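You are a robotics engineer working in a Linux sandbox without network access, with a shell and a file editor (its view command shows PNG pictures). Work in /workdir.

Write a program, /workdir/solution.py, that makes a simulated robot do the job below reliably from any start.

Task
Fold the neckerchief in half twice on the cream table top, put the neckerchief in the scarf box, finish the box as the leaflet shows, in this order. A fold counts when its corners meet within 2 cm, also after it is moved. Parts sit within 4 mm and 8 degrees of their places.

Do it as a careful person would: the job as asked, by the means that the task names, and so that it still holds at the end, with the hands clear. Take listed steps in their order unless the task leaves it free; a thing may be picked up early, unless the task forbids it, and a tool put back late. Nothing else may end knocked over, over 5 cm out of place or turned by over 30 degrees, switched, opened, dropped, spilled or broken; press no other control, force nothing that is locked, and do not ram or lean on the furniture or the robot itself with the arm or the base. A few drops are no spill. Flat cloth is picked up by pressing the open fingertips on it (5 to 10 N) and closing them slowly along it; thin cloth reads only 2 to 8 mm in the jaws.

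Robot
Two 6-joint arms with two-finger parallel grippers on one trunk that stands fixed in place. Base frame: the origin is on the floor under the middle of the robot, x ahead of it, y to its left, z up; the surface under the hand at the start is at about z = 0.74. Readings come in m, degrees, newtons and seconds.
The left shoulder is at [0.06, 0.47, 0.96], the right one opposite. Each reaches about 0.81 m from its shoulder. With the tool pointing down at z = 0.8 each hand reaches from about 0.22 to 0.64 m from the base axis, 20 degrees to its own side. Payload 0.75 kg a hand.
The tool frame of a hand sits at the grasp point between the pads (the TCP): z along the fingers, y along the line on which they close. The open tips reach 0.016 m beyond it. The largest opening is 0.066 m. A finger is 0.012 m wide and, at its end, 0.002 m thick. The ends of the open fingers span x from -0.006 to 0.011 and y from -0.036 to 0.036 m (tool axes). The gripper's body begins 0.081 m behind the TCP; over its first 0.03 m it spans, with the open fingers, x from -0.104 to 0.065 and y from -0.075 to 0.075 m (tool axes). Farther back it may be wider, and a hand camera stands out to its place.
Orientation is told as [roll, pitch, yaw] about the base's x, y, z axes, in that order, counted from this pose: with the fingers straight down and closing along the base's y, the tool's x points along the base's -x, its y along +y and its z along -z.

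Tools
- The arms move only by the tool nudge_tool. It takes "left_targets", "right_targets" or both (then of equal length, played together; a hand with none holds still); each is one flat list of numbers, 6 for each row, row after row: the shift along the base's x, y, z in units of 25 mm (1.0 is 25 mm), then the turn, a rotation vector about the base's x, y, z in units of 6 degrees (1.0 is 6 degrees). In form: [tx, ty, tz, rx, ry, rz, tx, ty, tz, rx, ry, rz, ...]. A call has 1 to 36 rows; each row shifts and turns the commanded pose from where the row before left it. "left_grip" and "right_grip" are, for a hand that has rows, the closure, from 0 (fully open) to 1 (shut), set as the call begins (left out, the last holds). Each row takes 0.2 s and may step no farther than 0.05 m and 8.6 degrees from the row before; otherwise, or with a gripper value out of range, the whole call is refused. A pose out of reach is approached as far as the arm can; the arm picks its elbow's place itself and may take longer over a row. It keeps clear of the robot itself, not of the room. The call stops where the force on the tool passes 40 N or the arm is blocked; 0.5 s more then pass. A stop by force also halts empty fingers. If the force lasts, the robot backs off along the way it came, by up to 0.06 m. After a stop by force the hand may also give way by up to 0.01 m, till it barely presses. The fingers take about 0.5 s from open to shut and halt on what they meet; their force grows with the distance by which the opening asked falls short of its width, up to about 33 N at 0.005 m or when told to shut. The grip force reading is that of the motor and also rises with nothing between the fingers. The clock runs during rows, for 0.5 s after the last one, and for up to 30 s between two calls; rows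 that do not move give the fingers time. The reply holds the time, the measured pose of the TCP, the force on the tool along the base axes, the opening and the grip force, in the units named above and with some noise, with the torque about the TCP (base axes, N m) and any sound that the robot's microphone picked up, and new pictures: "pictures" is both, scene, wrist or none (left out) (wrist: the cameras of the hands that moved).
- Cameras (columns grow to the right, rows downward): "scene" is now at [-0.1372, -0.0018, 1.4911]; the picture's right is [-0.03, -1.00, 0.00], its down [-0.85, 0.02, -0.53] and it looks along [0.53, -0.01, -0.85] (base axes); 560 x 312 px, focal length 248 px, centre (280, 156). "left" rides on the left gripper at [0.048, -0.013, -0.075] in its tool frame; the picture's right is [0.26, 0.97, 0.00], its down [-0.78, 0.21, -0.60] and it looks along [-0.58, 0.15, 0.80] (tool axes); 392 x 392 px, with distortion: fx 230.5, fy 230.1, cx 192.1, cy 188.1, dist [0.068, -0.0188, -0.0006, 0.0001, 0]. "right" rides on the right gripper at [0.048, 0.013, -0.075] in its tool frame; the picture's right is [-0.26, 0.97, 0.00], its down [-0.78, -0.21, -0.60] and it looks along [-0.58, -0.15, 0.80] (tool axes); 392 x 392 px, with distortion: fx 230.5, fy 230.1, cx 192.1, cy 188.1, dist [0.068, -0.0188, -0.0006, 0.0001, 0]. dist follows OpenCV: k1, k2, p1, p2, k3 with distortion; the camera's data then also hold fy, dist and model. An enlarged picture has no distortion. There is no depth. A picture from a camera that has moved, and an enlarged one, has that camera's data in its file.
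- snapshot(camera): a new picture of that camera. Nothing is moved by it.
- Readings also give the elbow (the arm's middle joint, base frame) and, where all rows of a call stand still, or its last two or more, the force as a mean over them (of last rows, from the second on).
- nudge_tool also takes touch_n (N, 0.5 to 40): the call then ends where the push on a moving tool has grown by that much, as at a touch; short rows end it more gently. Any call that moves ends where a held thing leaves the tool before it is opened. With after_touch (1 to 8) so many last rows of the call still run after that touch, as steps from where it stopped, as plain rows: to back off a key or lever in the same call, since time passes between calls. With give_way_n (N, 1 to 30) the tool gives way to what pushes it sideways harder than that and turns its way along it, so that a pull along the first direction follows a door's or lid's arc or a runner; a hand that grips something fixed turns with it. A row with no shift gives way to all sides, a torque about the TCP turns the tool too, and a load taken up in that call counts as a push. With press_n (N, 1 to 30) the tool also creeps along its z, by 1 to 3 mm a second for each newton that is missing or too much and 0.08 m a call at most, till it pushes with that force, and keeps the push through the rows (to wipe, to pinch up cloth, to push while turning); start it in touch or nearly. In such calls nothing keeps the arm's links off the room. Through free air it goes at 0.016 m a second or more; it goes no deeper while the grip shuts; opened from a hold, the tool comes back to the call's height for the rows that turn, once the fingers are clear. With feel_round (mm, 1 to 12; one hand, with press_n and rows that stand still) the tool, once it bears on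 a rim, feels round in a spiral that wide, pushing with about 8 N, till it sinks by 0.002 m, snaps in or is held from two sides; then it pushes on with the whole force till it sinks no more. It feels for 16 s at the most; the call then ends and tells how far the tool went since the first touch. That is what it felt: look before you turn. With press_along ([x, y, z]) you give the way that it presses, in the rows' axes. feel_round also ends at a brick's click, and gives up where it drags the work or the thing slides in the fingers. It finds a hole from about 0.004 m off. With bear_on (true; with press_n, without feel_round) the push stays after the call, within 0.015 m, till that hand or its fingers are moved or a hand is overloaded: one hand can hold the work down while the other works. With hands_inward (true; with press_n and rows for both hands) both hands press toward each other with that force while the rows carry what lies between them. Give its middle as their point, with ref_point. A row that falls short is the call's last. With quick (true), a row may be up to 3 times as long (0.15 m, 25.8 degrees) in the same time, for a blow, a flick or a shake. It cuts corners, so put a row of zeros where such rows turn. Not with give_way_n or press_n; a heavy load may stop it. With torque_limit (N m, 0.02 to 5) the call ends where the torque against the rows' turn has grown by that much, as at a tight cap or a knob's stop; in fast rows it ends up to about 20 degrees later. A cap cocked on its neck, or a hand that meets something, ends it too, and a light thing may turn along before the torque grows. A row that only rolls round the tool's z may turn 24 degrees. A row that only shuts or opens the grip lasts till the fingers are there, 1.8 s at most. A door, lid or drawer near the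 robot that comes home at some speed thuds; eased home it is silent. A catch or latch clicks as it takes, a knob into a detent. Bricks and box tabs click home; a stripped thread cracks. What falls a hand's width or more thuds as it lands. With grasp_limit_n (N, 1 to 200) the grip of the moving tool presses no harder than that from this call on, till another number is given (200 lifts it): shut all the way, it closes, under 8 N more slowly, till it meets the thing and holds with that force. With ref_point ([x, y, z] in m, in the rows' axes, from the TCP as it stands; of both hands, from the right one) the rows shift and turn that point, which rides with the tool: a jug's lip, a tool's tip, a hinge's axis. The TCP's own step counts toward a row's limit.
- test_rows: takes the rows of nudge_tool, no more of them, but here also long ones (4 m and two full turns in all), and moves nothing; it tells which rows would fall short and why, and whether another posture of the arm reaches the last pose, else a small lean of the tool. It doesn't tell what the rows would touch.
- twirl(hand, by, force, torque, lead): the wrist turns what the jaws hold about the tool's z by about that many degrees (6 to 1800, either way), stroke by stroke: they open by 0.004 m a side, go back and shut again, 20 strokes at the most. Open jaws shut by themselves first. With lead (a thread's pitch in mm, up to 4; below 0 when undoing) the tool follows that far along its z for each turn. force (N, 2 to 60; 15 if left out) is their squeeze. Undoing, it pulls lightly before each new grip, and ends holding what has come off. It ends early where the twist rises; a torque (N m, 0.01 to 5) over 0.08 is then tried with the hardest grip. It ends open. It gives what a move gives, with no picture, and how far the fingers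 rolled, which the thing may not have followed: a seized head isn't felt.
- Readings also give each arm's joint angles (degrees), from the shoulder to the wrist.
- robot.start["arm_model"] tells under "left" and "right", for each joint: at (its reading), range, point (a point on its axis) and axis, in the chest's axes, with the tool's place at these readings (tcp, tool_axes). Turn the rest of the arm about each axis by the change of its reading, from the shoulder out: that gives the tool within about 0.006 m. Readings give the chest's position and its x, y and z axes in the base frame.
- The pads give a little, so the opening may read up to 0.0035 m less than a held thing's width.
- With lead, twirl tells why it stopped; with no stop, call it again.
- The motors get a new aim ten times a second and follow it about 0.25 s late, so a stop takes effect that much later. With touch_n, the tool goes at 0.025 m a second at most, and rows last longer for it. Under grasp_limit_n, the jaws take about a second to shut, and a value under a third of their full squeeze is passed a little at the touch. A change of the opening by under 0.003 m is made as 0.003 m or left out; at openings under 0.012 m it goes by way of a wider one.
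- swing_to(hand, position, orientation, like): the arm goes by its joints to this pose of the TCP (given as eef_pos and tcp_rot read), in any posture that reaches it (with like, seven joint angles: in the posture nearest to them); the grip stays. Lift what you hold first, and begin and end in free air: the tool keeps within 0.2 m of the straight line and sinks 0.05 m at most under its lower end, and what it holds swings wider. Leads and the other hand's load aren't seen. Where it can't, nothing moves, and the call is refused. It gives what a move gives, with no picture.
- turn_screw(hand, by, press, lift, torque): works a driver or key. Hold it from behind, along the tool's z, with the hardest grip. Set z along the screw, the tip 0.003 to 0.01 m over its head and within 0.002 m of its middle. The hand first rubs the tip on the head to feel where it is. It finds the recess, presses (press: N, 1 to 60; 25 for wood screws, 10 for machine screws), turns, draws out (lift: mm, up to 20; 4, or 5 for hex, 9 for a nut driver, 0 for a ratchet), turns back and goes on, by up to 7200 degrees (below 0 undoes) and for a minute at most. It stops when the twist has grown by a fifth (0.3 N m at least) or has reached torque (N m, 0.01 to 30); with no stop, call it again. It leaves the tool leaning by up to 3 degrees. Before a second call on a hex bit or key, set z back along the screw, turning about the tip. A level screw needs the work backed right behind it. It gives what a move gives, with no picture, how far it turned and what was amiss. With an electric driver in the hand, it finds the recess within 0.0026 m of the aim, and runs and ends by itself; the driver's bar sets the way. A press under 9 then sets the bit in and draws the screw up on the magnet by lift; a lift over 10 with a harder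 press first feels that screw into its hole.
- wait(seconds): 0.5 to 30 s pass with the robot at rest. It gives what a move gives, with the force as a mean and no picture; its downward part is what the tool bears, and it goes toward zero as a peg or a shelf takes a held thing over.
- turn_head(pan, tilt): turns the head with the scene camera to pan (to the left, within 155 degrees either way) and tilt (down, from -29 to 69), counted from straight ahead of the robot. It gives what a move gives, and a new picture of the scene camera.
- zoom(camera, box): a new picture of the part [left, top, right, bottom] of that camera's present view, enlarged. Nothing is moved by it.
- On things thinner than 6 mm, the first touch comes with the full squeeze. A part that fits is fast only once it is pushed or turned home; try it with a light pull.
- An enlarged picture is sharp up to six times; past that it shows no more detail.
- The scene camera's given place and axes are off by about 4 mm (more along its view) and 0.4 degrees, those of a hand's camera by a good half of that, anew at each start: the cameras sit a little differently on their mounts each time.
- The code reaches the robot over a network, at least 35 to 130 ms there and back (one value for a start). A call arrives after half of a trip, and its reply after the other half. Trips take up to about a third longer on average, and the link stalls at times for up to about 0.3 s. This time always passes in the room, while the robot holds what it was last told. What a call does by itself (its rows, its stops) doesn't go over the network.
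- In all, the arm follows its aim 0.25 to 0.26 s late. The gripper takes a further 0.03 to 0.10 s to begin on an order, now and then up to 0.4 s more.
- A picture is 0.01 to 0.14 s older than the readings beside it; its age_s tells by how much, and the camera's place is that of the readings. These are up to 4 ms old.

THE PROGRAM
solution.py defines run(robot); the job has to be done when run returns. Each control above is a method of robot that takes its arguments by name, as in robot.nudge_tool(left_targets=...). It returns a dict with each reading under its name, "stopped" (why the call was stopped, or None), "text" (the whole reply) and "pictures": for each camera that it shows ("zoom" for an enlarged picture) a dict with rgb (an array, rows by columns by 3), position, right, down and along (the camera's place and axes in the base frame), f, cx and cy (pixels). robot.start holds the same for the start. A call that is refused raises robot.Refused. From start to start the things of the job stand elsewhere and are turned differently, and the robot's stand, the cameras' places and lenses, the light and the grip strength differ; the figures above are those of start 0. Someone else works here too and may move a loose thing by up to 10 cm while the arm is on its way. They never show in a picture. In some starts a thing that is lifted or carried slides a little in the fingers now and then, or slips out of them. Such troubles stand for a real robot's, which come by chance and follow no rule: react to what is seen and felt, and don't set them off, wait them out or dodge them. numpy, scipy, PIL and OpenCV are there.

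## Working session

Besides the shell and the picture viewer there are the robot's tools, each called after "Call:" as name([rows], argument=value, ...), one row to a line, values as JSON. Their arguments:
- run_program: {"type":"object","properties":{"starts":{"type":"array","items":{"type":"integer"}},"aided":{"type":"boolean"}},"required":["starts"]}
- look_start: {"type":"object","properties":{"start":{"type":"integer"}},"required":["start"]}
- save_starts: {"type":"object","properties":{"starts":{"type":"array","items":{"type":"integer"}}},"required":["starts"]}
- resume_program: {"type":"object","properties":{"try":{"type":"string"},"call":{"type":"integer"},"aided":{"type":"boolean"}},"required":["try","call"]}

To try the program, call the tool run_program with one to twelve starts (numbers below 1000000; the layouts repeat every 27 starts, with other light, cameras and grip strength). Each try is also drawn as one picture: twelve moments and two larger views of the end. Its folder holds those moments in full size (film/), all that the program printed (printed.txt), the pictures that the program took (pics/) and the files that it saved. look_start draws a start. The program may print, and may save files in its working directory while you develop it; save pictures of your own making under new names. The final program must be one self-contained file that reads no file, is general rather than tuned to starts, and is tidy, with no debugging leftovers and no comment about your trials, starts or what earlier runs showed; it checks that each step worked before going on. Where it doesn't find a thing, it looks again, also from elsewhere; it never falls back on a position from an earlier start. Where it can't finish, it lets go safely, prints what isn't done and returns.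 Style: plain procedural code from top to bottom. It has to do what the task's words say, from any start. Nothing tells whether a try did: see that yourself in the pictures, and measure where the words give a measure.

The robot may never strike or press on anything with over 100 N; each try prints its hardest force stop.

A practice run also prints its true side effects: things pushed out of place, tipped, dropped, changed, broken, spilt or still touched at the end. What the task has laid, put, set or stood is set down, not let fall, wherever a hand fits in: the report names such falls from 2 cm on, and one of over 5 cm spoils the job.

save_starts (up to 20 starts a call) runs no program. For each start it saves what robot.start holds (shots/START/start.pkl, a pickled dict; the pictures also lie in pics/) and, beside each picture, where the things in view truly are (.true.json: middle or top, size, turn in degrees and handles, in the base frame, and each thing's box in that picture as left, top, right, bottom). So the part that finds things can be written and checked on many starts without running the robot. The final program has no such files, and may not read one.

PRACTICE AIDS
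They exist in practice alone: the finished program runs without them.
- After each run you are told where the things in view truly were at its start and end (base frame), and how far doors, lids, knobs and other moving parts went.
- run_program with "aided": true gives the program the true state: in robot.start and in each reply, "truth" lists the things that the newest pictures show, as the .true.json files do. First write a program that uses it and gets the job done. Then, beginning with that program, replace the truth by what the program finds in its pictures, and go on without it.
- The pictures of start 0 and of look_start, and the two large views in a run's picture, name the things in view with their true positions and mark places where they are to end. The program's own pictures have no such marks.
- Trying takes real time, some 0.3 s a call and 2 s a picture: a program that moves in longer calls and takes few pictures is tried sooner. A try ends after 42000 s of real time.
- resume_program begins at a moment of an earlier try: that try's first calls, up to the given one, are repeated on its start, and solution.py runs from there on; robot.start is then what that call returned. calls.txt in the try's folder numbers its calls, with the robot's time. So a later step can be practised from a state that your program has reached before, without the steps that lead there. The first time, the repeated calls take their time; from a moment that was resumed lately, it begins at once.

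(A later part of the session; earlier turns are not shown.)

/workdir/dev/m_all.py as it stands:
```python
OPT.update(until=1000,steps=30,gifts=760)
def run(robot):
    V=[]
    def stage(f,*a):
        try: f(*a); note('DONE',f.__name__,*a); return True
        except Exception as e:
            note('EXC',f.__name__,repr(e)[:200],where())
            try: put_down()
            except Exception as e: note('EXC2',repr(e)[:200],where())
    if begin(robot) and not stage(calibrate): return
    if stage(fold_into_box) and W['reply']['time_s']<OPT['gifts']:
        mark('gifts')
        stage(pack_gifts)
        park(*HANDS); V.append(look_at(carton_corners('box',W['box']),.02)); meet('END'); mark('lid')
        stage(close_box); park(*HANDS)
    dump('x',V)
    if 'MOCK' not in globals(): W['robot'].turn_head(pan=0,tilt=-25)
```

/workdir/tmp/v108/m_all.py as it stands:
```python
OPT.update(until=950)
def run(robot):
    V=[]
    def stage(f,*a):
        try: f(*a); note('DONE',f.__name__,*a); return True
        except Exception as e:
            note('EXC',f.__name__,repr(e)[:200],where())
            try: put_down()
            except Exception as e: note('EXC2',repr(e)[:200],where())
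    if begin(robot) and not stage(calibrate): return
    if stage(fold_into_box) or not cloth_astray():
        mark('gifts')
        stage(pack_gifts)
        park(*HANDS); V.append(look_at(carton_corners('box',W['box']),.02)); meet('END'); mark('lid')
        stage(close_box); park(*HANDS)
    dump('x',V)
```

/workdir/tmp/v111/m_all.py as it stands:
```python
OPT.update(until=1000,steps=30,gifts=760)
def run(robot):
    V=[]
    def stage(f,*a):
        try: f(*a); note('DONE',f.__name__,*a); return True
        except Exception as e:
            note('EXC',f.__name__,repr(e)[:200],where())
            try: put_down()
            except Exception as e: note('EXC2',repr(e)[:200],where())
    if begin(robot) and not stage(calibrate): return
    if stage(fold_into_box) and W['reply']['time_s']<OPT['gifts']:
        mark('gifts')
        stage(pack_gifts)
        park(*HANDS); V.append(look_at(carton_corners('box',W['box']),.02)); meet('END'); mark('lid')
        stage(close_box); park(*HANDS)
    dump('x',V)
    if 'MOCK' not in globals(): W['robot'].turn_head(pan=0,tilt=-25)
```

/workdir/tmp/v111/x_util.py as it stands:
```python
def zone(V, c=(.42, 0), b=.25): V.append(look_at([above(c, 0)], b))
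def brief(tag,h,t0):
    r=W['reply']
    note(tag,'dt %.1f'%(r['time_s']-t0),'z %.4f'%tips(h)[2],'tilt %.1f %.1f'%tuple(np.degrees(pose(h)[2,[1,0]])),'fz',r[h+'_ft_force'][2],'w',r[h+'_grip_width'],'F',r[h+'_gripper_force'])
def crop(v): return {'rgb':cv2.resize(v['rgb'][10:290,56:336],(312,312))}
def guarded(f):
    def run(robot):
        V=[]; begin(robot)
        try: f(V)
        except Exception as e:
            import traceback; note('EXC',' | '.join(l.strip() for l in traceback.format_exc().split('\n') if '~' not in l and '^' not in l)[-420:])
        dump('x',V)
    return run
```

```bash
cd /workdir; ls dev; wc -l dev/p*.py dev/m_all.py dev/x_util.py; cat dev/p1_core.py
```

```text
arm.py
base0.py
build.py
ed.py
m_all.py
m_cal.py
m_g.py
m_look.py
m_t.py
m_u.py
m_x.py
m_y.py
mock.py
off.py
p1_core.py
p2_calib.py
p3_see.py
p4_gifts.py
p5_lid.py
p6_print.py
p7_cloth.py
p7b_fold.py
p7c_job.py
p8_dev.py
vis.py
x_util.py
   445 dev/p1_core.py
   217 dev/p2_calib.py
   171 dev/p3_see.py
   457 dev/p4_gifts.py
   171 dev/p5_lid.py
   205 dev/p6_print.py
   372 dev/p7_cloth.py
   330 dev/p7b_fold.py
   178 dev/p7c_job.py
    83 dev/p8_dev.py
    17 dev/m_all.py
    13 dev/x_util.py
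  2659 total
"""Folds the neckerchief twice, packs it and five small gifts into the scarf box, and puts the lid on.

All lengths are in metres in the base frame and all angles in degrees, joint angles (radians) apart.
"""
import cv2
import numpy as np
from scipy.ndimage import map_coordinates
from scipy.optimize import least_squares
from scipy.spatial import ConvexHull
from scipy.spatial.transform import Rotation

HANDS = ("left", "right")
SIDE = {"left": 1, "right": -1}
OTHER = {"left": "right", "right": "left"}
JOINTS = [0, 1, 3, 4, 5, 6]                 # the third of the seven readings is no joint
UP = np.array([0.0, 0.0, 1.0])
FINGERS_DOWN = np.diag([-1.0, 1.0, -1.0])
TIP = 0.016                                 # fingertips beyond the TCP
JAWS = 0.066                                # widest opening

W = {}                                      # the robot, its last reply and all that has been measured


class Trouble(Exception):
    """A step that cannot be finished."""


# ---------------------------------------------------------------- geometry

def unit(v):
    v = np.asarray(v, float)
    return v / max(np.linalg.norm(v), 1e-12)


def dist(a, b):
    return float(np.linalg.norm(np.asarray(a, float) - np.asarray(b, float)))


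def wrap(angle, period=360.0):
    return (angle + period / 2) % period - period / 2


def heading(angle):
    return np.array([np.cos(np.radians(angle)), np.sin(np.radians(angle))])


def bearing(v):
    return float(np.degrees(np.arctan2(v[1], v[0])))


def turn(rotvec):
    return cv2.Rodrigues(np.asarray(rotvec, float))[0]


def turn_of(matrix):
    return Rotation.from_matrix(matrix).as_rotvec()


def frame(position, rotation=None):
    T = np.eye(4)
    T[:3, 3] = position
    if rotation is not None:
        T[:3, :3] = rotation
    return T


def apply(T, points):
    return np.asarray(points, float) @ T[:3, :3].T + T[:3, 3]


def shifted(T, by):
    return frame(T[:3, 3] + by, T[:3, :3])


def above(xy, height):
    """The point that lies `height` over the table at xy."""
    return np.array([xy[0], xy[1], W["table"] + height])


def flat_frame(place, height=0.0):
    """The frame of a thing that lies level at place = (x, y, yaw)."""
    return frame(above(place, height), turn(UP * np.radians(place[2])))


def tool_pose(point, yaw, lean=0.0, toward=None, depth=TIP):
    """The TCP pose that has the point `depth` along the fingers at `point`.

    The jaws close across the direction `yaw`; the fingers lean by `lean` toward the direction `toward`.
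    """
    axis = np.append(heading((yaw if toward is None else toward) - 90), 0)
    R = turn(axis * np.radians(lean)) @ turn(UP * np.radians(yaw)) @ FINGERS_DOWN
    return frame(np.asarray(point, float) - depth * R[:, 2], R)


def between(A, B, t):
    R = turn(t * turn_of(B[:3, :3] @ A[:3, :3].T)) @ A[:3, :3]
    return frame(A[:3, 3] * (1 - t) + B[:3, 3] * t, R)


def gap(A, B):
    """The distance and the angle between two poses."""
    return dist(A[:3, 3], B[:3, 3]), float(np.degrees(np.linalg.norm(turn_of(B[:3, :3] @ A[:3, :3].T))))


# ---------------------------------------------------------------- the arms

def load_arms(start):
    chest = np.array(start["chest position"])
    for hand in HANDS:
        model = start["arm_model"][hand]
        W[hand] = {
            "at": np.radians(model["at"])[JOINTS],
            "range": np.radians(model["range"])[JOINTS],
            "axes": np.array([unit(model["axis"][j]) for j in JOINTS]),
            "points": np.array(model["point"])[JOINTS] + chest,
            "tool": frame(model["tcp"] + chest, Rotation.from_matrix(np.array(model["tool_axes"]).T).as_matrix()),
            "offsets": np.zeros(6),         # true joint angles minus their readings
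            "base": np.eye(4),              # true place of the whole arm, from its given one
            "mount": np.eye(4),             # true place of the hand's camera, from its given one
        }


def chain(hand, q):
    """The tool pose at the joint angles q, with each joint's axis and a point on it."""
    arm, T, axes, points = W[hand], np.eye(4), [], []
    for axis, point, angle in zip(arm["axes"], arm["points"], q - arm["at"]):
        axes.append(T[:3, :3] @ axis)
        points.append(apply(T, point))
        R = turn(axis * angle)
        T = T @ frame(point - R @ point, R)
    return T @ arm["tool"], np.array(axes), np.array(points)


def shoulder(hand):
    return W[hand]["points"][1]


def outward(hand, point):
    """The direction from the hand's shoulder to a point."""
    return bearing(np.asarray(point)[:2] - shoulder(hand)[:2])


def solve_arm(hand, goal, seed=None, margin=3.0):
    """True joint angles, elbow up, that give the pose; None if the arm cannot take it."""
    goal = np.linalg.inv(W[hand]["base"]) @ goal
    if seed is None:
        waist = np.radians(outward(hand, goal[:3, 3] - 0.2 * goal[:3, 2])) * W[hand]["axes"][0][2]
        q = np.array([waist, 0.3, 1.4, 0.0, 1.2, 0.0])
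        T, axes, _ = chain(hand, q)
        x = turn(np.cross(goal[:3, 2], T[:3, 2])) @ goal[:3, 0]
        q[5] = np.arctan2(np.cross(T[:3, 0], x) @ axes[5], T[:3, 0] @ x)
    else:
        q = np.array(seed)
    for _ in range(40):
        T, axes, points = chain(hand, q)
        error = np.r_[goal[:3, 3] - T[:3, 3], 0.2 * turn_of(goal[:3, :3] @ T[:3, :3].T)]
        if np.linalg.norm(error) < 2e-5:
            break
        J = np.vstack([np.cross(axes, T[:3, 3] - points).T, 0.2 * axes.T])
        step = np.linalg.solve(J.T @ J + 1e-5 * np.eye(6), J.T @ error)
        q += step * min(1.0, 0.3 / np.abs(step).max())
    else:
        return None
    if seed is None:
        q[5] = wrap(q[5], 2 * np.pi)
    low, high = W[hand]["range"].T
    room = np.radians(margin)
    if (q < low + room).any() or (q > high - room).any():
        return None
    if q[2] < np.radians(20) + room or q[2] > np.radians(155):
        return None                         # stretched or folded up
    if margin >= 0 and (q[4] < np.radians(12) or abs(q[3]) > np.radians(100)):
        return None                         # close to a wrist flip
    return q


def reaches(hand, *poses, margin=3.0):
    """Whether the arm can pass through these poses, one after the other."""
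    q = None
    for T in poses:
        q = solve_arm(hand, T, q, margin)
        if q is None:
            return False
    return True


def read_joints(hand, reply=None):
    return np.radians((reply or W["reply"])[hand + "_joint angles"])[JOINTS]


def read_pose(hand, reply=None):
    reply = reply or W["reply"]
    R = Rotation.from_euler("xyz", reply[hand + "_tcp_rot"], degrees=True).as_matrix()
    return frame(reply[hand + "_eef_pos"], R @ FINGERS_DOWN)


def correction(hand, q, errors):
    """What takes a pose as read at the joint readings q to the true one."""
    return errors["base"] @ chain(hand, q + errors["offsets"])[0] @ np.linalg.inv(chain(hand, q)[0])


def pose(hand):
    """The true pose of the TCP."""
    return correction(hand, read_joints(hand), W[hand]) @ read_pose(hand)


def tips(hand):
    return apply(pose(hand), [0, 0, TIP])


def yaw_of(hand):
    """The yaw that the hand has once its lean is taken out, within half a turn of the way from its shoulder."""
    R = pose(hand)[:3, :3]
    R = turn(unit(np.cross(R[:, 2], -UP)) * np.arccos(np.clip(-R[2, 2], -1, 1))) @ R
    out = outward(hand, tips(hand))
    return out + wrap(bearing(-R[:, 0]) - out)


def opening(hand):
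    return W["reply"][hand + "_grip_width"]


# ---------------------------------------------------------------- moving

def nudge(rows, grips=None, **options):
    """One call of nudge_tool. rows: for each hand (n, 6) steps in metres and radians; grips: openings."""
    scale = np.array([1 / 0.025] * 3 + [np.degrees(1) / 6] * 3)
    for hand, steps in rows.items():
        options[hand + "_targets"] = (np.asarray(steps, float) * scale).ravel().tolist()
    for hand, width in (grips or {}).items():
        options[hand + "_grip"] = float(np.clip(1 - width / JAWS, 0, 1))
    W["reply"] = W["robot"].nudge_tool(**options)
    return W["reply"]


def still(hands, count=1, grips=None, **options):
    return nudge({hand: np.zeros((count, 6)) for hand in hands}, grips, **options)


def play(postures, rest=0, grips=None, **options):
    """Takes the arms through true joint angles, one set a row, and then rests for some rows."""
    rows = {}
    for hand, path in postures.items():
        poses = [chain(hand, q - W[hand]["offsets"])[0] for q in path]
        poses.insert(0, chain(hand, read_joints(hand))[0])
        poses[0][:3, 3] = read_pose(hand)[:3, 3]
        rows[hand] = [np.r_[B[:3, 3] - A[:3, 3], turn_of(B[:3, :3] @ A[:3, :3].T)] for A, B in zip(poses, poses[1:])]
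        rows[hand] += [np.zeros(6)] * rest
    count = len(next(iter(rows.values())))
    calls = -(-count // 36)
    for k, part in enumerate(np.array_split(np.arange(count), calls)):
        chosen = {key: value for key, value in options.items() if key != "pictures" or k == calls - 1}
        reply = nudge({hand: [steps[i] for i in part] for hand, steps in rows.items()}, grips, **chosen)
        if reply["stopped"]:
            break
    return reply


def posture(hand):
    return read_joints(hand) + W[hand]["offsets"]


def glide(paths, step=0.03, swivel=7.0, **options):
    """Moves each hand along straight lines through its list of poses; the hands keep time."""
    now = {hand: pose(hand) for hand in paths}
    postures = {hand: [posture(hand)] for hand in paths}
    for goals in zip(*paths.values()):
        gaps = [gap(now[hand], goal) for hand, goal in zip(paths, goals)]
        count = int(np.ceil(max(max(d / step, a / swivel, 0.01) for d, a in gaps)))
        for hand, goal in zip(paths, goals):
            for i in range(1, count + 1):
                q = solve_arm(hand, between(now[hand], goal, i / count), postures[hand][-1], margin=-3.0)
                if q is None:
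                    raise Trouble(f"the {hand} arm cannot follow its path")
                postures[hand].append(q)
            now[hand] = goal
    return play({hand: path[1:] for hand, path in postures.items()}, **options)


def swing(goals, step=0.04, **options):
    """Moves the hands by their joints to these poses, never lower on the way than at the lower end."""
    ends = {}
    for hand, goal in goals.items():
        ends[hand] = solve_arm(hand, goal, margin=0.0)
        if ends[hand] is None:
            raise Trouble(f"the {hand} arm cannot reach {np.round(goal[:3, 3], 2)}")
    t = np.linspace(0, 1, 25)[:, None]
    count = 1
    for hand, end in ends.items():
        poses = [chain(hand, q)[0] for q in posture(hand) * (1 - t) + end * t]
        pace = max(max(d / step, a / 7.5) for d, a in map(gap, poses, poses[1:]))
        count = max(count, int(np.ceil(pace * 24)))
    postures = {}
    for hand, end in ends.items():
        t = np.linspace(0, 1, count + 1)[1:, None]
        floor = min(pose(hand)[2, 3], goals[hand][2, 3])
        postures[hand] = []
        for q in posture(hand) * (1 - t) + end * t:
            T = W[hand]["base"] @ chain(hand, q)[0]
            raised = solve_arm(hand, shifted(T, UP * (floor - T[2, 3])), q, -3.0) if T[2, 3] < floor else None
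            postures[hand].append(q if raised is None else raised)
    return play(postures, **options)


def settle(goals, within=0.002, tries=3, **options):
    """Corrects what sag and friction have left between the hands and their goals."""
    for _ in range(tries):
        off = [hand for hand in goals if gap(pose(hand), goals[hand])[0] > within]
        if not off:
            break
        glide({hand: [goals[hand]] for hand in off}, step=0.01, rest=1, **options)


def rest_pose(hand):
    return tool_pose(shoulder(hand) + [0.24, 0.2 * SIDE[hand], 0.06], 0)


def park(*hands, **options):
    """Takes the hands up and out to the sides, where they hide nothing from the head camera."""
    hands = [hand for hand in hands if gap(pose(hand), rest_pose(hand))[0] > 0.03]
    low = {hand: [shifted(pose(hand), UP * (W["table"] + 0.13 - tips(hand)[2]))]
           for hand in hands if tips(hand)[2] < W["table"] + 0.11}
    low = {hand: path for hand, path in low.items() if reaches(hand, pose(hand), *path, margin=-3.0)}
    if low:
        glide(low)
    if hands:
        swing({hand: rest_pose(hand) for hand in hands}, **options)


# ---------------------------------------------------------------- the cameras

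def given_frame(picture):
    axes = np.stack([picture["right"], picture["down"], picture["along"]], 1)
    return frame(picture["position"], Rotation.from_matrix(axes).as_matrix())


def view_of(picture, camera):
    """A picture together with the true place of its camera."""
    view = {"rgb": picture["rgb"], "camera": camera, "given": given_frame(picture), "dist": picture.get("dist"),
            "f": np.array([picture["f"], picture.get("fy", picture["f"])]),
            "centre": np.array([picture["cx"], picture["cy"]])}
    if camera != "scene":
        view["q"] = read_joints(camera)
        view["tool"] = pose(camera)
        view["opening"] = opening(camera)
    view["T"] = camera_frame(view, W[camera])
    return view


def camera_frame(view, errors):
    T = view["given"] @ errors["mount"]
    return T if view["camera"] == "scene" else correction(view["camera"], view["q"], errors) @ T


def distort(view, xy):
    if view["dist"] is None:
        return xy
    k1, k2, p1, p2, k3 = view["dist"]
    x, y = xy[..., 0], xy[..., 1]
    r = np.minimum(x * x + y * y, 2.5)
    gain = 1 + k1 * r + k2 * r ** 2 + k3 * r ** 3
    return np.stack([x * gain + 2 * p1 * x * y + p2 * (r + 2 * x * x),
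                     y * gain + p1 * (r + 2 * y * y) + 2 * p2 * x * y], -1)


def project(view, points, T=None):
    """Pixel coordinates of points; the middle of the first pixel is (0.5, 0.5)."""
    T = view["T"] if T is None else T
    local = (np.asarray(points, float) - T[:3, 3]) @ T[:3, :3]
    return distort(view, local[..., :2] / np.maximum(local[..., 2:], 1e-3)) * view["f"] + view["centre"]


def rays(view, pixels):
    seen = (np.asarray(pixels, float) - view["centre"]) / view["f"]
    xy = seen.copy()
    for _ in range(6):
        xy += seen - distort(view, xy)
    return np.concatenate([xy, np.ones_like(xy[..., :1])], -1) @ view["T"][:3, :3].T


def on_level(view, pixels, height):
    """Where the rays through these pixels pass at `height` over the table."""
    way, eye = rays(view, pixels), view["T"][:3, 3]
    return eye + way * ((W["table"] + height - eye[2]) / np.minimum(way[..., 2:], -1e-3))


def sample(image, pixels):
    return map_coordinates(image, [pixels[..., 1] - 0.5, pixels[..., 0] - 0.5], order=1, mode="nearest")


def in_picture(view, pixels, border=1):
    rows, columns = view["rgb"].shape[:2]
    return ((pixels > border) & (pixels < np.array([columns, rows]) - border)).all(-1)


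def look():
    W["overview"] = view_of(W["robot"].snapshot(camera="scene")["pictures"]["scene"], "scene")
    return W["overview"]


def look_at(points, border=0.02):
    """An enlarged picture from the head camera that shows these points and a border round them."""
    wide = W["overview"]
    points = np.atleast_2d(points)
    pixels = project(wide, np.vstack([points + d for d in np.vstack([np.eye(3), -np.eye(3)]) * border]))
    size = np.array(wide["rgb"].shape[1::-1])
    half = size / 2 * np.clip((np.ptp(pixels, axis=0) / size).max(), 1 / 6, 0.9)
    middle = np.clip((pixels.min(0) + pixels.max(0)) / 2, half, size - half)
    box = np.round(np.r_[middle - half, middle + half]).astype(int).tolist()
    return view_of(W["robot"].zoom(camera="scene", box=box)["pictures"]["zoom"], "scene")


def hand_view(hand):
    """The picture that came with the last reply, or a new one."""
    pictures = W["reply"]["pictures"]
    return view_of((pictures if hand in pictures else W["robot"].snapshot(camera=hand)["pictures"])[hand], hand)


def plan_of(view, low, high, height, cell):
    """The picture redrawn from above at `height` over the table: rows go with x, columns with y."""
    x, y = np.meshgrid(np.arange(low[0], high[0], cell), np.arange(low[1], high[1], cell), indexing="ij")
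    pixels = project(view, np.stack([x, y, np.full_like(x, W["table"] + height)], -1))
    where = (pixels - 0.5).astype(np.float32)
    return cv2.remap(view["rgb"], where[..., 0], where[..., 1], cv2.INTER_LINEAR), in_picture(view, pixels)


def learn_tint(view):
    """Notes the colour of the cream table top in this camera: colours are told relative to it."""
    rgb, seen = plan_of(view, (0.25, -0.6), (0.7, 0.6), 0.0, 0.005)
    colours = rgb[seen].astype(float)
    light = colours[:, 1] > 0.7 * np.percentile(colours[:, 1], 90)
    W[view["camera"]]["tint"] = np.median(colours[light], 0)


def colour(view, rgb=None, blur=0.8):
    """Redness, blueness and lightness (logarithms; the table top has zero of each)."""
    rgb = cv2.GaussianBlur((view["rgb"] if rgb is None else rgb).astype(np.float32), (0, 0), blur)
    tint = W[view["camera"]]["tint"]
    r, g, b = np.moveaxis(np.log(rgb / tint + 0.04), -1, 0) - np.log(1.04)
    return r - g, b - g, np.maximum(np.maximum(r, g), b)


def navy(view, rgb=None):
    red, blue, light = colour(view, rgb)
    return (blue - red > 0.4) & (red < 0.05) & (blue > 0.25) & (light < -0.1)
```

```bash
cd /workdir; cat dev/p7b_fold.py
```

```text
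# ---------------------------------------------------------------- folding

MIDDLE_HOLD = np.array([CLOTH / 2, 0.014])
MIDDLE_PATCHES = [patch((CLOTH / 2 - half, CLOTH / 2 + half), (0.006, depth)) for half, depth in ((0.06, 0.15), (0.09, 0.18), (0.045, 0.21))]


def ahead():
    """How much farther off than usual the table begins."""
    return max(W["near"] - 0.222, 0.0)


def edge_middle(plan, edge):
    """The sheet at the middle of an edge, set along it by the dots and by the stripe's length from the corners."""
    sheet, stripe = edge[3, 0], 0.0172
    middle = on_sheet(sheet, (CLOTH / 2, stripe))
    fits = [fit_print(plan, sheet, uv) for uv in MIDDLE_PATCHES]
    shifts = [0.0] + [(on_sheet(fit, (CLOTH / 2, stripe)) - middle) @ sheet[1] for fit, miss in fits if miss < 0.15]
    for first, way in ((0, 1), (6, -1)):
        if all((i, 0) in edge for i in range(first, 3, way)):
            points = [on_sheet(edge[i, 0], (NODES[i] - way * (NODES[0] - stripe) * (i == first), stripe)) for i in range(first, 3 + way, way)]
            shifts.append(way * (CLOTH / 2 - stripe - sum(map(dist, points, points[1:]))))
    note("middle", np.array(shifts) * 1000)
    return np.vstack([sheet[0] + np.median(shifts) * sheet[1], sheet[1:]])


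def pinch_pair(plan, spots, exact=False):
    """Both hands pinch their spots (xy, yaw, lean), after a close look."""
    hover(spots)
    seen = {hand: close_look(hand, plan, spot[0]) for hand, spot in spots.items()}
    return all(xy is not None for xy in seen.values()) and pinch({hand: (seen[hand], *spots[hand][1:]) for hand in spots}, 0.0, exact)


def middle_spots(plan, edges):
    """Pinches (xy, yaw, lean) for both hands at the middles of two opposite edges; None if there are none."""
    choices = []
    for pair in zip(edges, edges[2:] + edges[:2]):
        if all((3, 0) in edge for edge in pair) and pair[0][3, 0][2] @ heading(-90) > 0.6:
            sheets = {hand: edge_middle(plan, edge) for hand, edge in zip(HANDS, pair)}
            spots, total = {}, 0
            for hand, sheet in sheets.items():
                xy = on_sheet(sheet, MIDDLE_HOLD)
                cost, yaw, lean = pinch_choice(hand, xy, sheet[1], bearing(sheet[2]))
                spots[hand], total = (xy, yaw, lean), total + cost
            choices.append((total, spots))
    cost, spots = min(choices, key=lambda choice: choice[0], default=(np.inf, None))
    return spots if cost < 4 else None


def bar_poses(grips, x, y, height, line, rolls, toes=(0, 0)):
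    """The hands' poses at the ends of a fold that runs from the right hand to the left one in the direction `line`.

    grips: each hand's distance from the fold's middle and its yaw from `line`.
    rolls: the hands' turns about the fold; toes: their leans toward its middle.
    """
    poses = {}
    for hand, roll, toe in zip(HANDS, np.broadcast_to(rolls, 2), toes):
        half, yaw = grips[hand]
        point = above(np.array([x, y]) + SIDE[hand] * half * heading(line), height)
        R = turn(np.append(-np.radians(roll) * heading(line), 0)) @ tool_pose(point, line + yaw, -SIDE[hand] * toe, line)[:3, :3]
        poses[hand] = frame(point - TIP * R[:, 2], R)
    return poses


def fold_pose(xy, height, line, roll, toe):
    """The right hand's pose on a fold that it holds alone."""
    return bar_poses(dict.fromkeys(HANDS, (0.0, 180)), *xy, height, line, roll, (0, toe))["right"]


def carry_bar(grips, path, step=0.03, **options):
    """Takes the fold through (x, y, height, line, rolls, toes); tells whether it has got there and is still held."""
    poses = [bar_poses(grips, *point) for point in path]
    glide({hand: [both[hand] for both in poses] for hand in HANDS}, step, **options)
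    note("bar", [((pose(hand) - poses[-1][hand])[:3, 3] * 1000).round() for hand in HANDS], [opening(hand) for hand in HANDS])
    return holds_cloth(*HANDS) and all(gap(pose(hand), poses[-1][hand])[0] < 0.04 for hand in HANDS)


def lay_bar(grips, path, tag):
    """Lets the cloth hang still at the path's first point, then lays it down briskly, so that its hems do not tuck under."""
    if not carry_bar(grips, path[:1], rest=8):
        return False
    oc("hang" + tag)
    mark("hang" + tag)
    return carry_bar(grips, path[1:], 0.125, swivel=18.0, quick=True, rest=1)


def leave_fold(*hands):
    still(hands, 3, dict.fromkeys(hands, 0.02))
    glide({hand: [shifted(pose(hand), -0.03 * pose(hand)[:3, 2]), shifted(pose(hand), -0.05 * pose(hand)[:3, 2] + 0.04 * UP)]
           for hand in hands}, step=0.012)


FIRST_LAY = [(0.59, 0.185, 95), (0.51, 0.165, 100), (0.435, 0.13, 95), (0.393, 0.09, 78), (0.373, 0.055, 60), (0.361, 0.03, 46),
             (0.355, 0.016, 36)]


def first_fold(plan, spots):
    """Lifts the cloth by the middles of two edges, so that it hangs double, and lays it down toward the robot."""
    if not pinch_pair(plan, spots, True):
        return False
    left, right = (spots[hand][0] for hand in HANDS)
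    middle, line = (left + right) / 2, wrap(bearing(left - right) - 90) + 90
    grips = {hand: (0.182, 180 * round((yaw - line) / 180)) for hand, (_, yaw, _) in spots.items()}
    out, y = ahead(), W["fold line"]
    lay = [(x + out, y, height, 90, roll, (-5, -5)) for x, height, roll in FIRST_LAY]
    if not carry_bar(grips, [(*middle, 0.12, line, 0), (*middle, 0.24, line, 10), (0.48 + out, y, 0.25, 90, 24), (0.55 + out, y, 0.24, 90, 70), lay[0]]):
        return False
    if not lay_bar(grips, lay, "A"):
        return False
    carry_bar(grips, [(0.32 + out, y, 0.014, 90, 18), (0.262 + out, y, 0.014, 90, 0)], 0.015)
    meet("laidA")
    leave_fold(*HANDS)
    return True


def cloth_ends(plan, start, way):
    """How far the cloth goes on from a point in this way."""
    filled = cloth_outline(plan)[1].astype(np.float32)
    steps = np.arange(0, 0.25, 0.001)
    inside = map_coordinates(filled, ((start + steps[:, None] * unit(way) - plan["low"]) / plan["cell"]).T, order=1)
    return float(steps[np.argmax(np.r_[inside[:-1], 0] < 0.5)])


def lower_edge(plan, xy, way):
    """How far from xy the cloth ends in this way, between the fingers."""
    steps = np.arange(-0.02, 0.03, 0.0005)
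    points = xy + steps[:, None, None] * way + np.linspace(-0.018, 0.018, 37)[:, None] * [-way[1], way[0]]
    red = map_coordinates(plan["red"].astype(np.float32), np.moveaxis((points - plan["low"]) / plan["cell"], -1, 0), order=1)
    return float(steps[red.mean(1) > 0.5].max(initial=steps[0]))


def pinch_step(plan, xy, out):
    """The right hand pinches both layers at their open edge. On two free layers it would take only the upper one.

    So the leaning tips stand on the strip by which the lower layer juts out, and its ridge lifts the upper one into the pads.
    """
    yaw = bearing(out)
    axes, aim = np.array([out, heading(yaw + 90)]), np.array([0.008, -0.0015])
    lean = next((lean for lean in (30, 34, 38) if reaches("right", tool_pose(above(xy + out * 0.02, 0.0), yaw, lean))), 42)
    hover({"right": (xy, yaw, lean)})
    xy = close_look("right", plan, xy)
    if xy is None:
        return False
    for within in (1.0, 1.1, 1.25, 1.5, 1.8):
        press_on({"right": (xy + aim @ axes, yaw, lean)}, 0.005)
        view = hand_view("right")
        strip = lower_edge(cloth_plan(view, xy - 0.06, xy + 0.06, cell=0.001), xy, out)
        miss = axes @ (apply(pose("right"), [0.0095, 0, TIP])[:2] - xy) - [np.clip(strip - 0.0035, strip / 2, 0.006), 0]
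        dump("step", (view, xy, out))
        note("step", strip * 1000, miss * 1000)
        if strip < 0.002:
            return False
        if (abs(miss) < within * np.array([0.0016, 0.0022])).all():
            gather(["right"])
            dump("drawn", see_cloth()["view"]); meet("drawn")  # DEV
            return holds_cloth("right")
        aim -= np.clip(0.8 * miss, -0.006, 0.006)
    return False


# Way still to go, height, rolls and toes.
SECOND_LAY = [(0.235, 0.208, 78, (12, 15)), (0.15, 0.18, 82, (12, 15)), (0.077, 0.128, 78, (14, 15)), (0.038, 0.09, (56, 70), (14, 15)),
              (0.018, 0.055, (34, 62), (12, 13)), (0.006, 0.03, (16, 56), (10, 11)), (0.0, 0.018, (6, 50), (10, 10))]


def second_lay(y):
    """The way of a fold that runs away from the robot at y: it is turned aslant, where both hands can roll back, and laid."""
    *end, line = (np.interp(y, (-0.075, -0.045, 0.047), values)
                  for values in ((0.39, 0.387, 0.355), (-0.08, -0.045, 0.025), (123, 130, 137)))
    return [(*(end + way * heading(line - 90)), height, line, rolls, toes) for way, height, rolls, toes in SECOND_LAY]


def second_fold(plan, rim, spine, out):
    """Lifts the doubled cloth by the middles of its open edge and of its fold, and lays it down again."""
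    if not pinch_step(plan, rim, out):
        return False
    yaw, aside = bearing(out), 41 + 250 * rim[1]
    glide({"right": [fold_pose(tips("right")[:2], 0.016, yaw + 180, aside, 8)]}, step=0.01, rest=1)
    xy = spine + out * 0.011
    lean = next((lean for lean in (0, 4) if reaches("left", tool_pose(above(xy, 0.0), yaw, lean))), 8)
    hover({"left": (xy, yaw, lean)}, 0.1)
    seen = close_look("left", plan, xy)
    press_true({"left": (xy if seen is None else seen, yaw, lean)}, 0.002)
    length = dist(tips("left")[:2], tips("right")[:2])
    gather(["left"])
    note("length", length)
    mark("heldB")
    if not holds_cloth(*HANDS):
        return False
    grips = dict.fromkeys(HANDS, (length / 2, 180))
    middle, lay = (tips("left") + tips("right"))[:2] / 2, second_lay(W["fold line"])
    if not carry_bar(grips, [(*middle, 0.06, yaw + 180, (0, aside), (lean, 8)), (*(middle + [0.005, 0.01]), 0.13, 180, (-5, aside + 10), (4, 8)),
                             (*(middle + [0.02, 0.025]), 0.22, 170, (0, aside + 20), (5, 10)),
                             (*lay[1][:2], 0.235, lay[0][3] + 5, (40, 68), (10, 15))]):
        return False
    way_up = []
    for lower in (0.0, 0.007, -0.007, 0.0):
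        if not carry_bar(grips, way_up + [(*lay[0][:2], 0.23, *lay[0][3:])]):
            return False
        if not lay_bar(grips, [(x, y, height - lower * (height > 0.15), *rest) for x, y, height, *rest in lay], "B"):
            return False
        meet("laidB")
        mark("laidB")
        if hems_lie_true(lay[0][3]):
            break
        way_up = [(x, y, height + 0.04, *rest) for x, y, height, *rest in lay[:0:-1]]
    leave_square()
    return True


def hems_lie_true(line):
    """Whether the lower half of the square, which is still held, juts out a little: it has not tucked under."""
    plan, back = see_cloth(), heading(line + 90)
    dump("laidB", plan["view"])
    for sheet in (way for sheet, _ in find_corners(plan, 0.5) for way in (sheet, flipped(sheet))):
        if sheet[2] @ back > 0.8 and sheet[1] @ heading(line) > 0.8:
            jut = overhang(plan, sheet[0], -sheet[2], sheet[1])
            note("HEMS", jut * 1000, overhang(plan, sheet[0], -sheet[1], sheet[2]) * 1000)
            return 0.001 < jut < 0.013
    note("HEMS none")
    return False


def leave_square():
    """Lets go of the square, drawn round a little so that its closed corner lies well clear of the robot."""
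    leave_fold("left")
    *_, line, (_, roll), (_, toe) = second_lay(W["fold line"])[-1]
    glide({"right": [fold_pose(tips("right")[:2] + 0.07 * heading(line - 145), 0.016, line + 18, roll - 14, toe)]}, step=0.012)
    leave_fold("right")


SCOOP_SPAN = 0.034


def scoop_pose(xy, way, lean):
    """The pose in which the lower fingertip stands on the table at xy and points this way."""
    T = tool_pose(above(xy, 0.0), way + 90, lean, way)
    return shifted(T, (SCOOP_SPAN / 2 + 0.002) * T[:3, 1] * np.sign(T[2, 1]) + 0.002 * UP)


def scoop(target, inward):
    """The right hand slides one finger under the cloth as far as `target`, about in the direction `inward`, and shuts."""
    blocks = blocks_but("cloth")
    for lean, way in ((lean, inward + by) for lean in (45, 35) for by in (0, -10, 10, -20, 20, -30, 30, -40)):
        over = tool_pose(above(target - 0.02 * heading(way), 0.1), way + 90, 20, way)
        start, end = scoop_pose(target - 0.044 * heading(way), way, lean), scoop_pose(target, way, lean)
        if (outward("right", target) - way > 20 and clearance(gripper_points(start, SCOOP_SPAN), blocks) > 0.018
                and reaches("right", over) and reaches("right", over, shifted(start, UP * 0.06), start, end, margin=-0.1)):
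            break
    else:
        raise Trouble("the folded neckerchief cannot be reached")
    swing({"right": over}, grips={"right": SCOOP_SPAN})
    come_down({"right": start}, SCOOP_SPAN)
    still(["right"], 6, press_n=3, press_along=[0, 0, -1])
    note("scoop", target, inward, way, lean, (pose("right") - start)[:3, 3] * 1000)
    peek("scoop", ["right"])
    step = np.r_[(end - pose("right"))[:2, 3] / 16, 0, 0, 0, 0]
    nudge({"right": [step] * 16 + [np.zeros(6)] * 2}, press_n=3, press_along=[0, 0, -1])
    note("slid", (pose("right") - end)[:3, 3] * 1000)
    peek("slid", ["right"])
    still(["right"], 10, {"right": 0}, press_n=3, press_along=[0, 0, -1], grasp_limit_n=8)
    note("scooped", opening("right"))
    lift(["right"], 0.02)
    note("raised", opening("right"))
    return holds_cloth("right")


TRAIL = 0.14                                # the square swings round behind the hand like a trailer of this length
BOX_WAY = [(0.04, 0.08), (0.04, 0.045), (-0.055, -0.051)]       # this and the next are in the box's frame
COMPARTMENT, COMPARTMENT_HALF, BOX_FLOOR = np.array([-0.029, 0.0]), 0.123, 0.004


def overhang(plan, corner, way, across):
    """How far lower layers jut out in this way at a corner of the upper one."""
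    outline = plan["low"] + cloth_outline(plan)[0] * plan["cell"] - corner
    outline = outline[(abs(outline @ unit(across)) < 0.03) & (outline @ unit(way) > -0.03)]
    return float(np.percentile(outline @ unit(way), 90)) if len(outline) else np.inf


def share_covered(plan):
    return cloth_outline(plan)[1].sum() * (plan["cell"] / CLOTH) ** 2


def square_in_box():
    """Of a cloth that lies well folded at the box: the shift that would centre it, and its turn from the walls. Otherwise None."""
    view = look_at(carton_corners("box", W["box"]), 0.02)
    plan = cloth_plan(view, W["box"][:2] - [0.2, 0.2], W["box"][:2] + [0.16, 0.22], BOX_FLOOR + 0.003)
    dump("boxed", view)
    sheets = flat_part(plan, [sheet for sheet, _ in find_corners(plan, 0.5)])
    if (0, 0) not in sheets or len(sheets) < 3 or share_covered(plan) > 0.32:
        return None
    corner, u, v = sheets[0, 0]
    juts = overhang(plan, corner, -u, v), overhang(plan, corner, -v, u)
    sheet = sheets.get((1, 1), sheets[0, 0])
    shift = apply(flat_frame(W["box"]), [*COMPARTMENT, 0])[:2] - on_sheet(sheet, (CLOTH / 4, CLOTH / 4))
    turned = wrap(bearing(sheet[1] + sheet[2]) - 45 - W["box"][2], 90)
    note("IN BOX", np.array(juts) * 1000, len(sheets), share_covered(plan), shift * 1000, turned)
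    return (shift, turned) if max(juts) < 0.018 else None


def draw_into_box(trailing):
    """The right hand draws the square, whose middle lies in the direction `trailing` from it, over the box's wall.

    It never pushes the cloth, and the last stretch, across the compartment, turns the square in line with the walls.
    """
    box, xy = flat_frame(W["box"]), tips("right")[:2]
    twist, path = yaw_of("right") - trailing, []
    goals = apply(box, np.c_[BOX_WAY, np.zeros(len(BOX_WAY))])[:, :2]
    for goal in goals:
        while dist(xy, goal) > 0.008 and len(path) < 120:
            turned = np.clip(wrap(bearing(xy - goal) - trailing), -75, 75)
            xy = xy - 0.01 * heading(trailing + turned)
            trailing += np.degrees(0.01 / TRAIL * np.sin(np.radians(turned)))
            to_wall = apply(np.linalg.inv(box), [*xy, 0])[1] - SHAPES["box"][0][1]
            height = min(np.interp(to_wall, (0.03, 0.13), (0.075, 0.03)), np.interp(dist(xy, goals[-1]), (0, 0.15), (0.028, 0.075)))
            yaw = np.clip(trailing + twist, *outward("right", xy) + np.array([-155, 155]))
            path.append((*xy, height, yaw))
    path = leaning_poses("right", path[1::2] + path[-1:])
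    note("draw", len(path), trailing)
    for part in (path[:1], path[1:]):
        glide({"right": part}, step=0.021, rest=1)
        if not holds_cloth("right") or gap(pose("right"), part[-1])[0] > 0.03:
            return
    square = square_in_box()
    shift = 0.025 * unit(goals[-1] - goals[-2]) if square is None else square[0]
    xy = np.clip(apply(np.linalg.inv(box), [*(tips("right")[:2] + shift), 0])[:2], (-0.1, -0.098), (0.0, 0.0))
    glide({"right": [tool_pose(above(apply(box, [*xy, 0]), 0.022), yaw)]}, step=0.01, rest=1)
    still(["right"], 3, {"right": 0.02})
    lift(["right"], 0.08)
```

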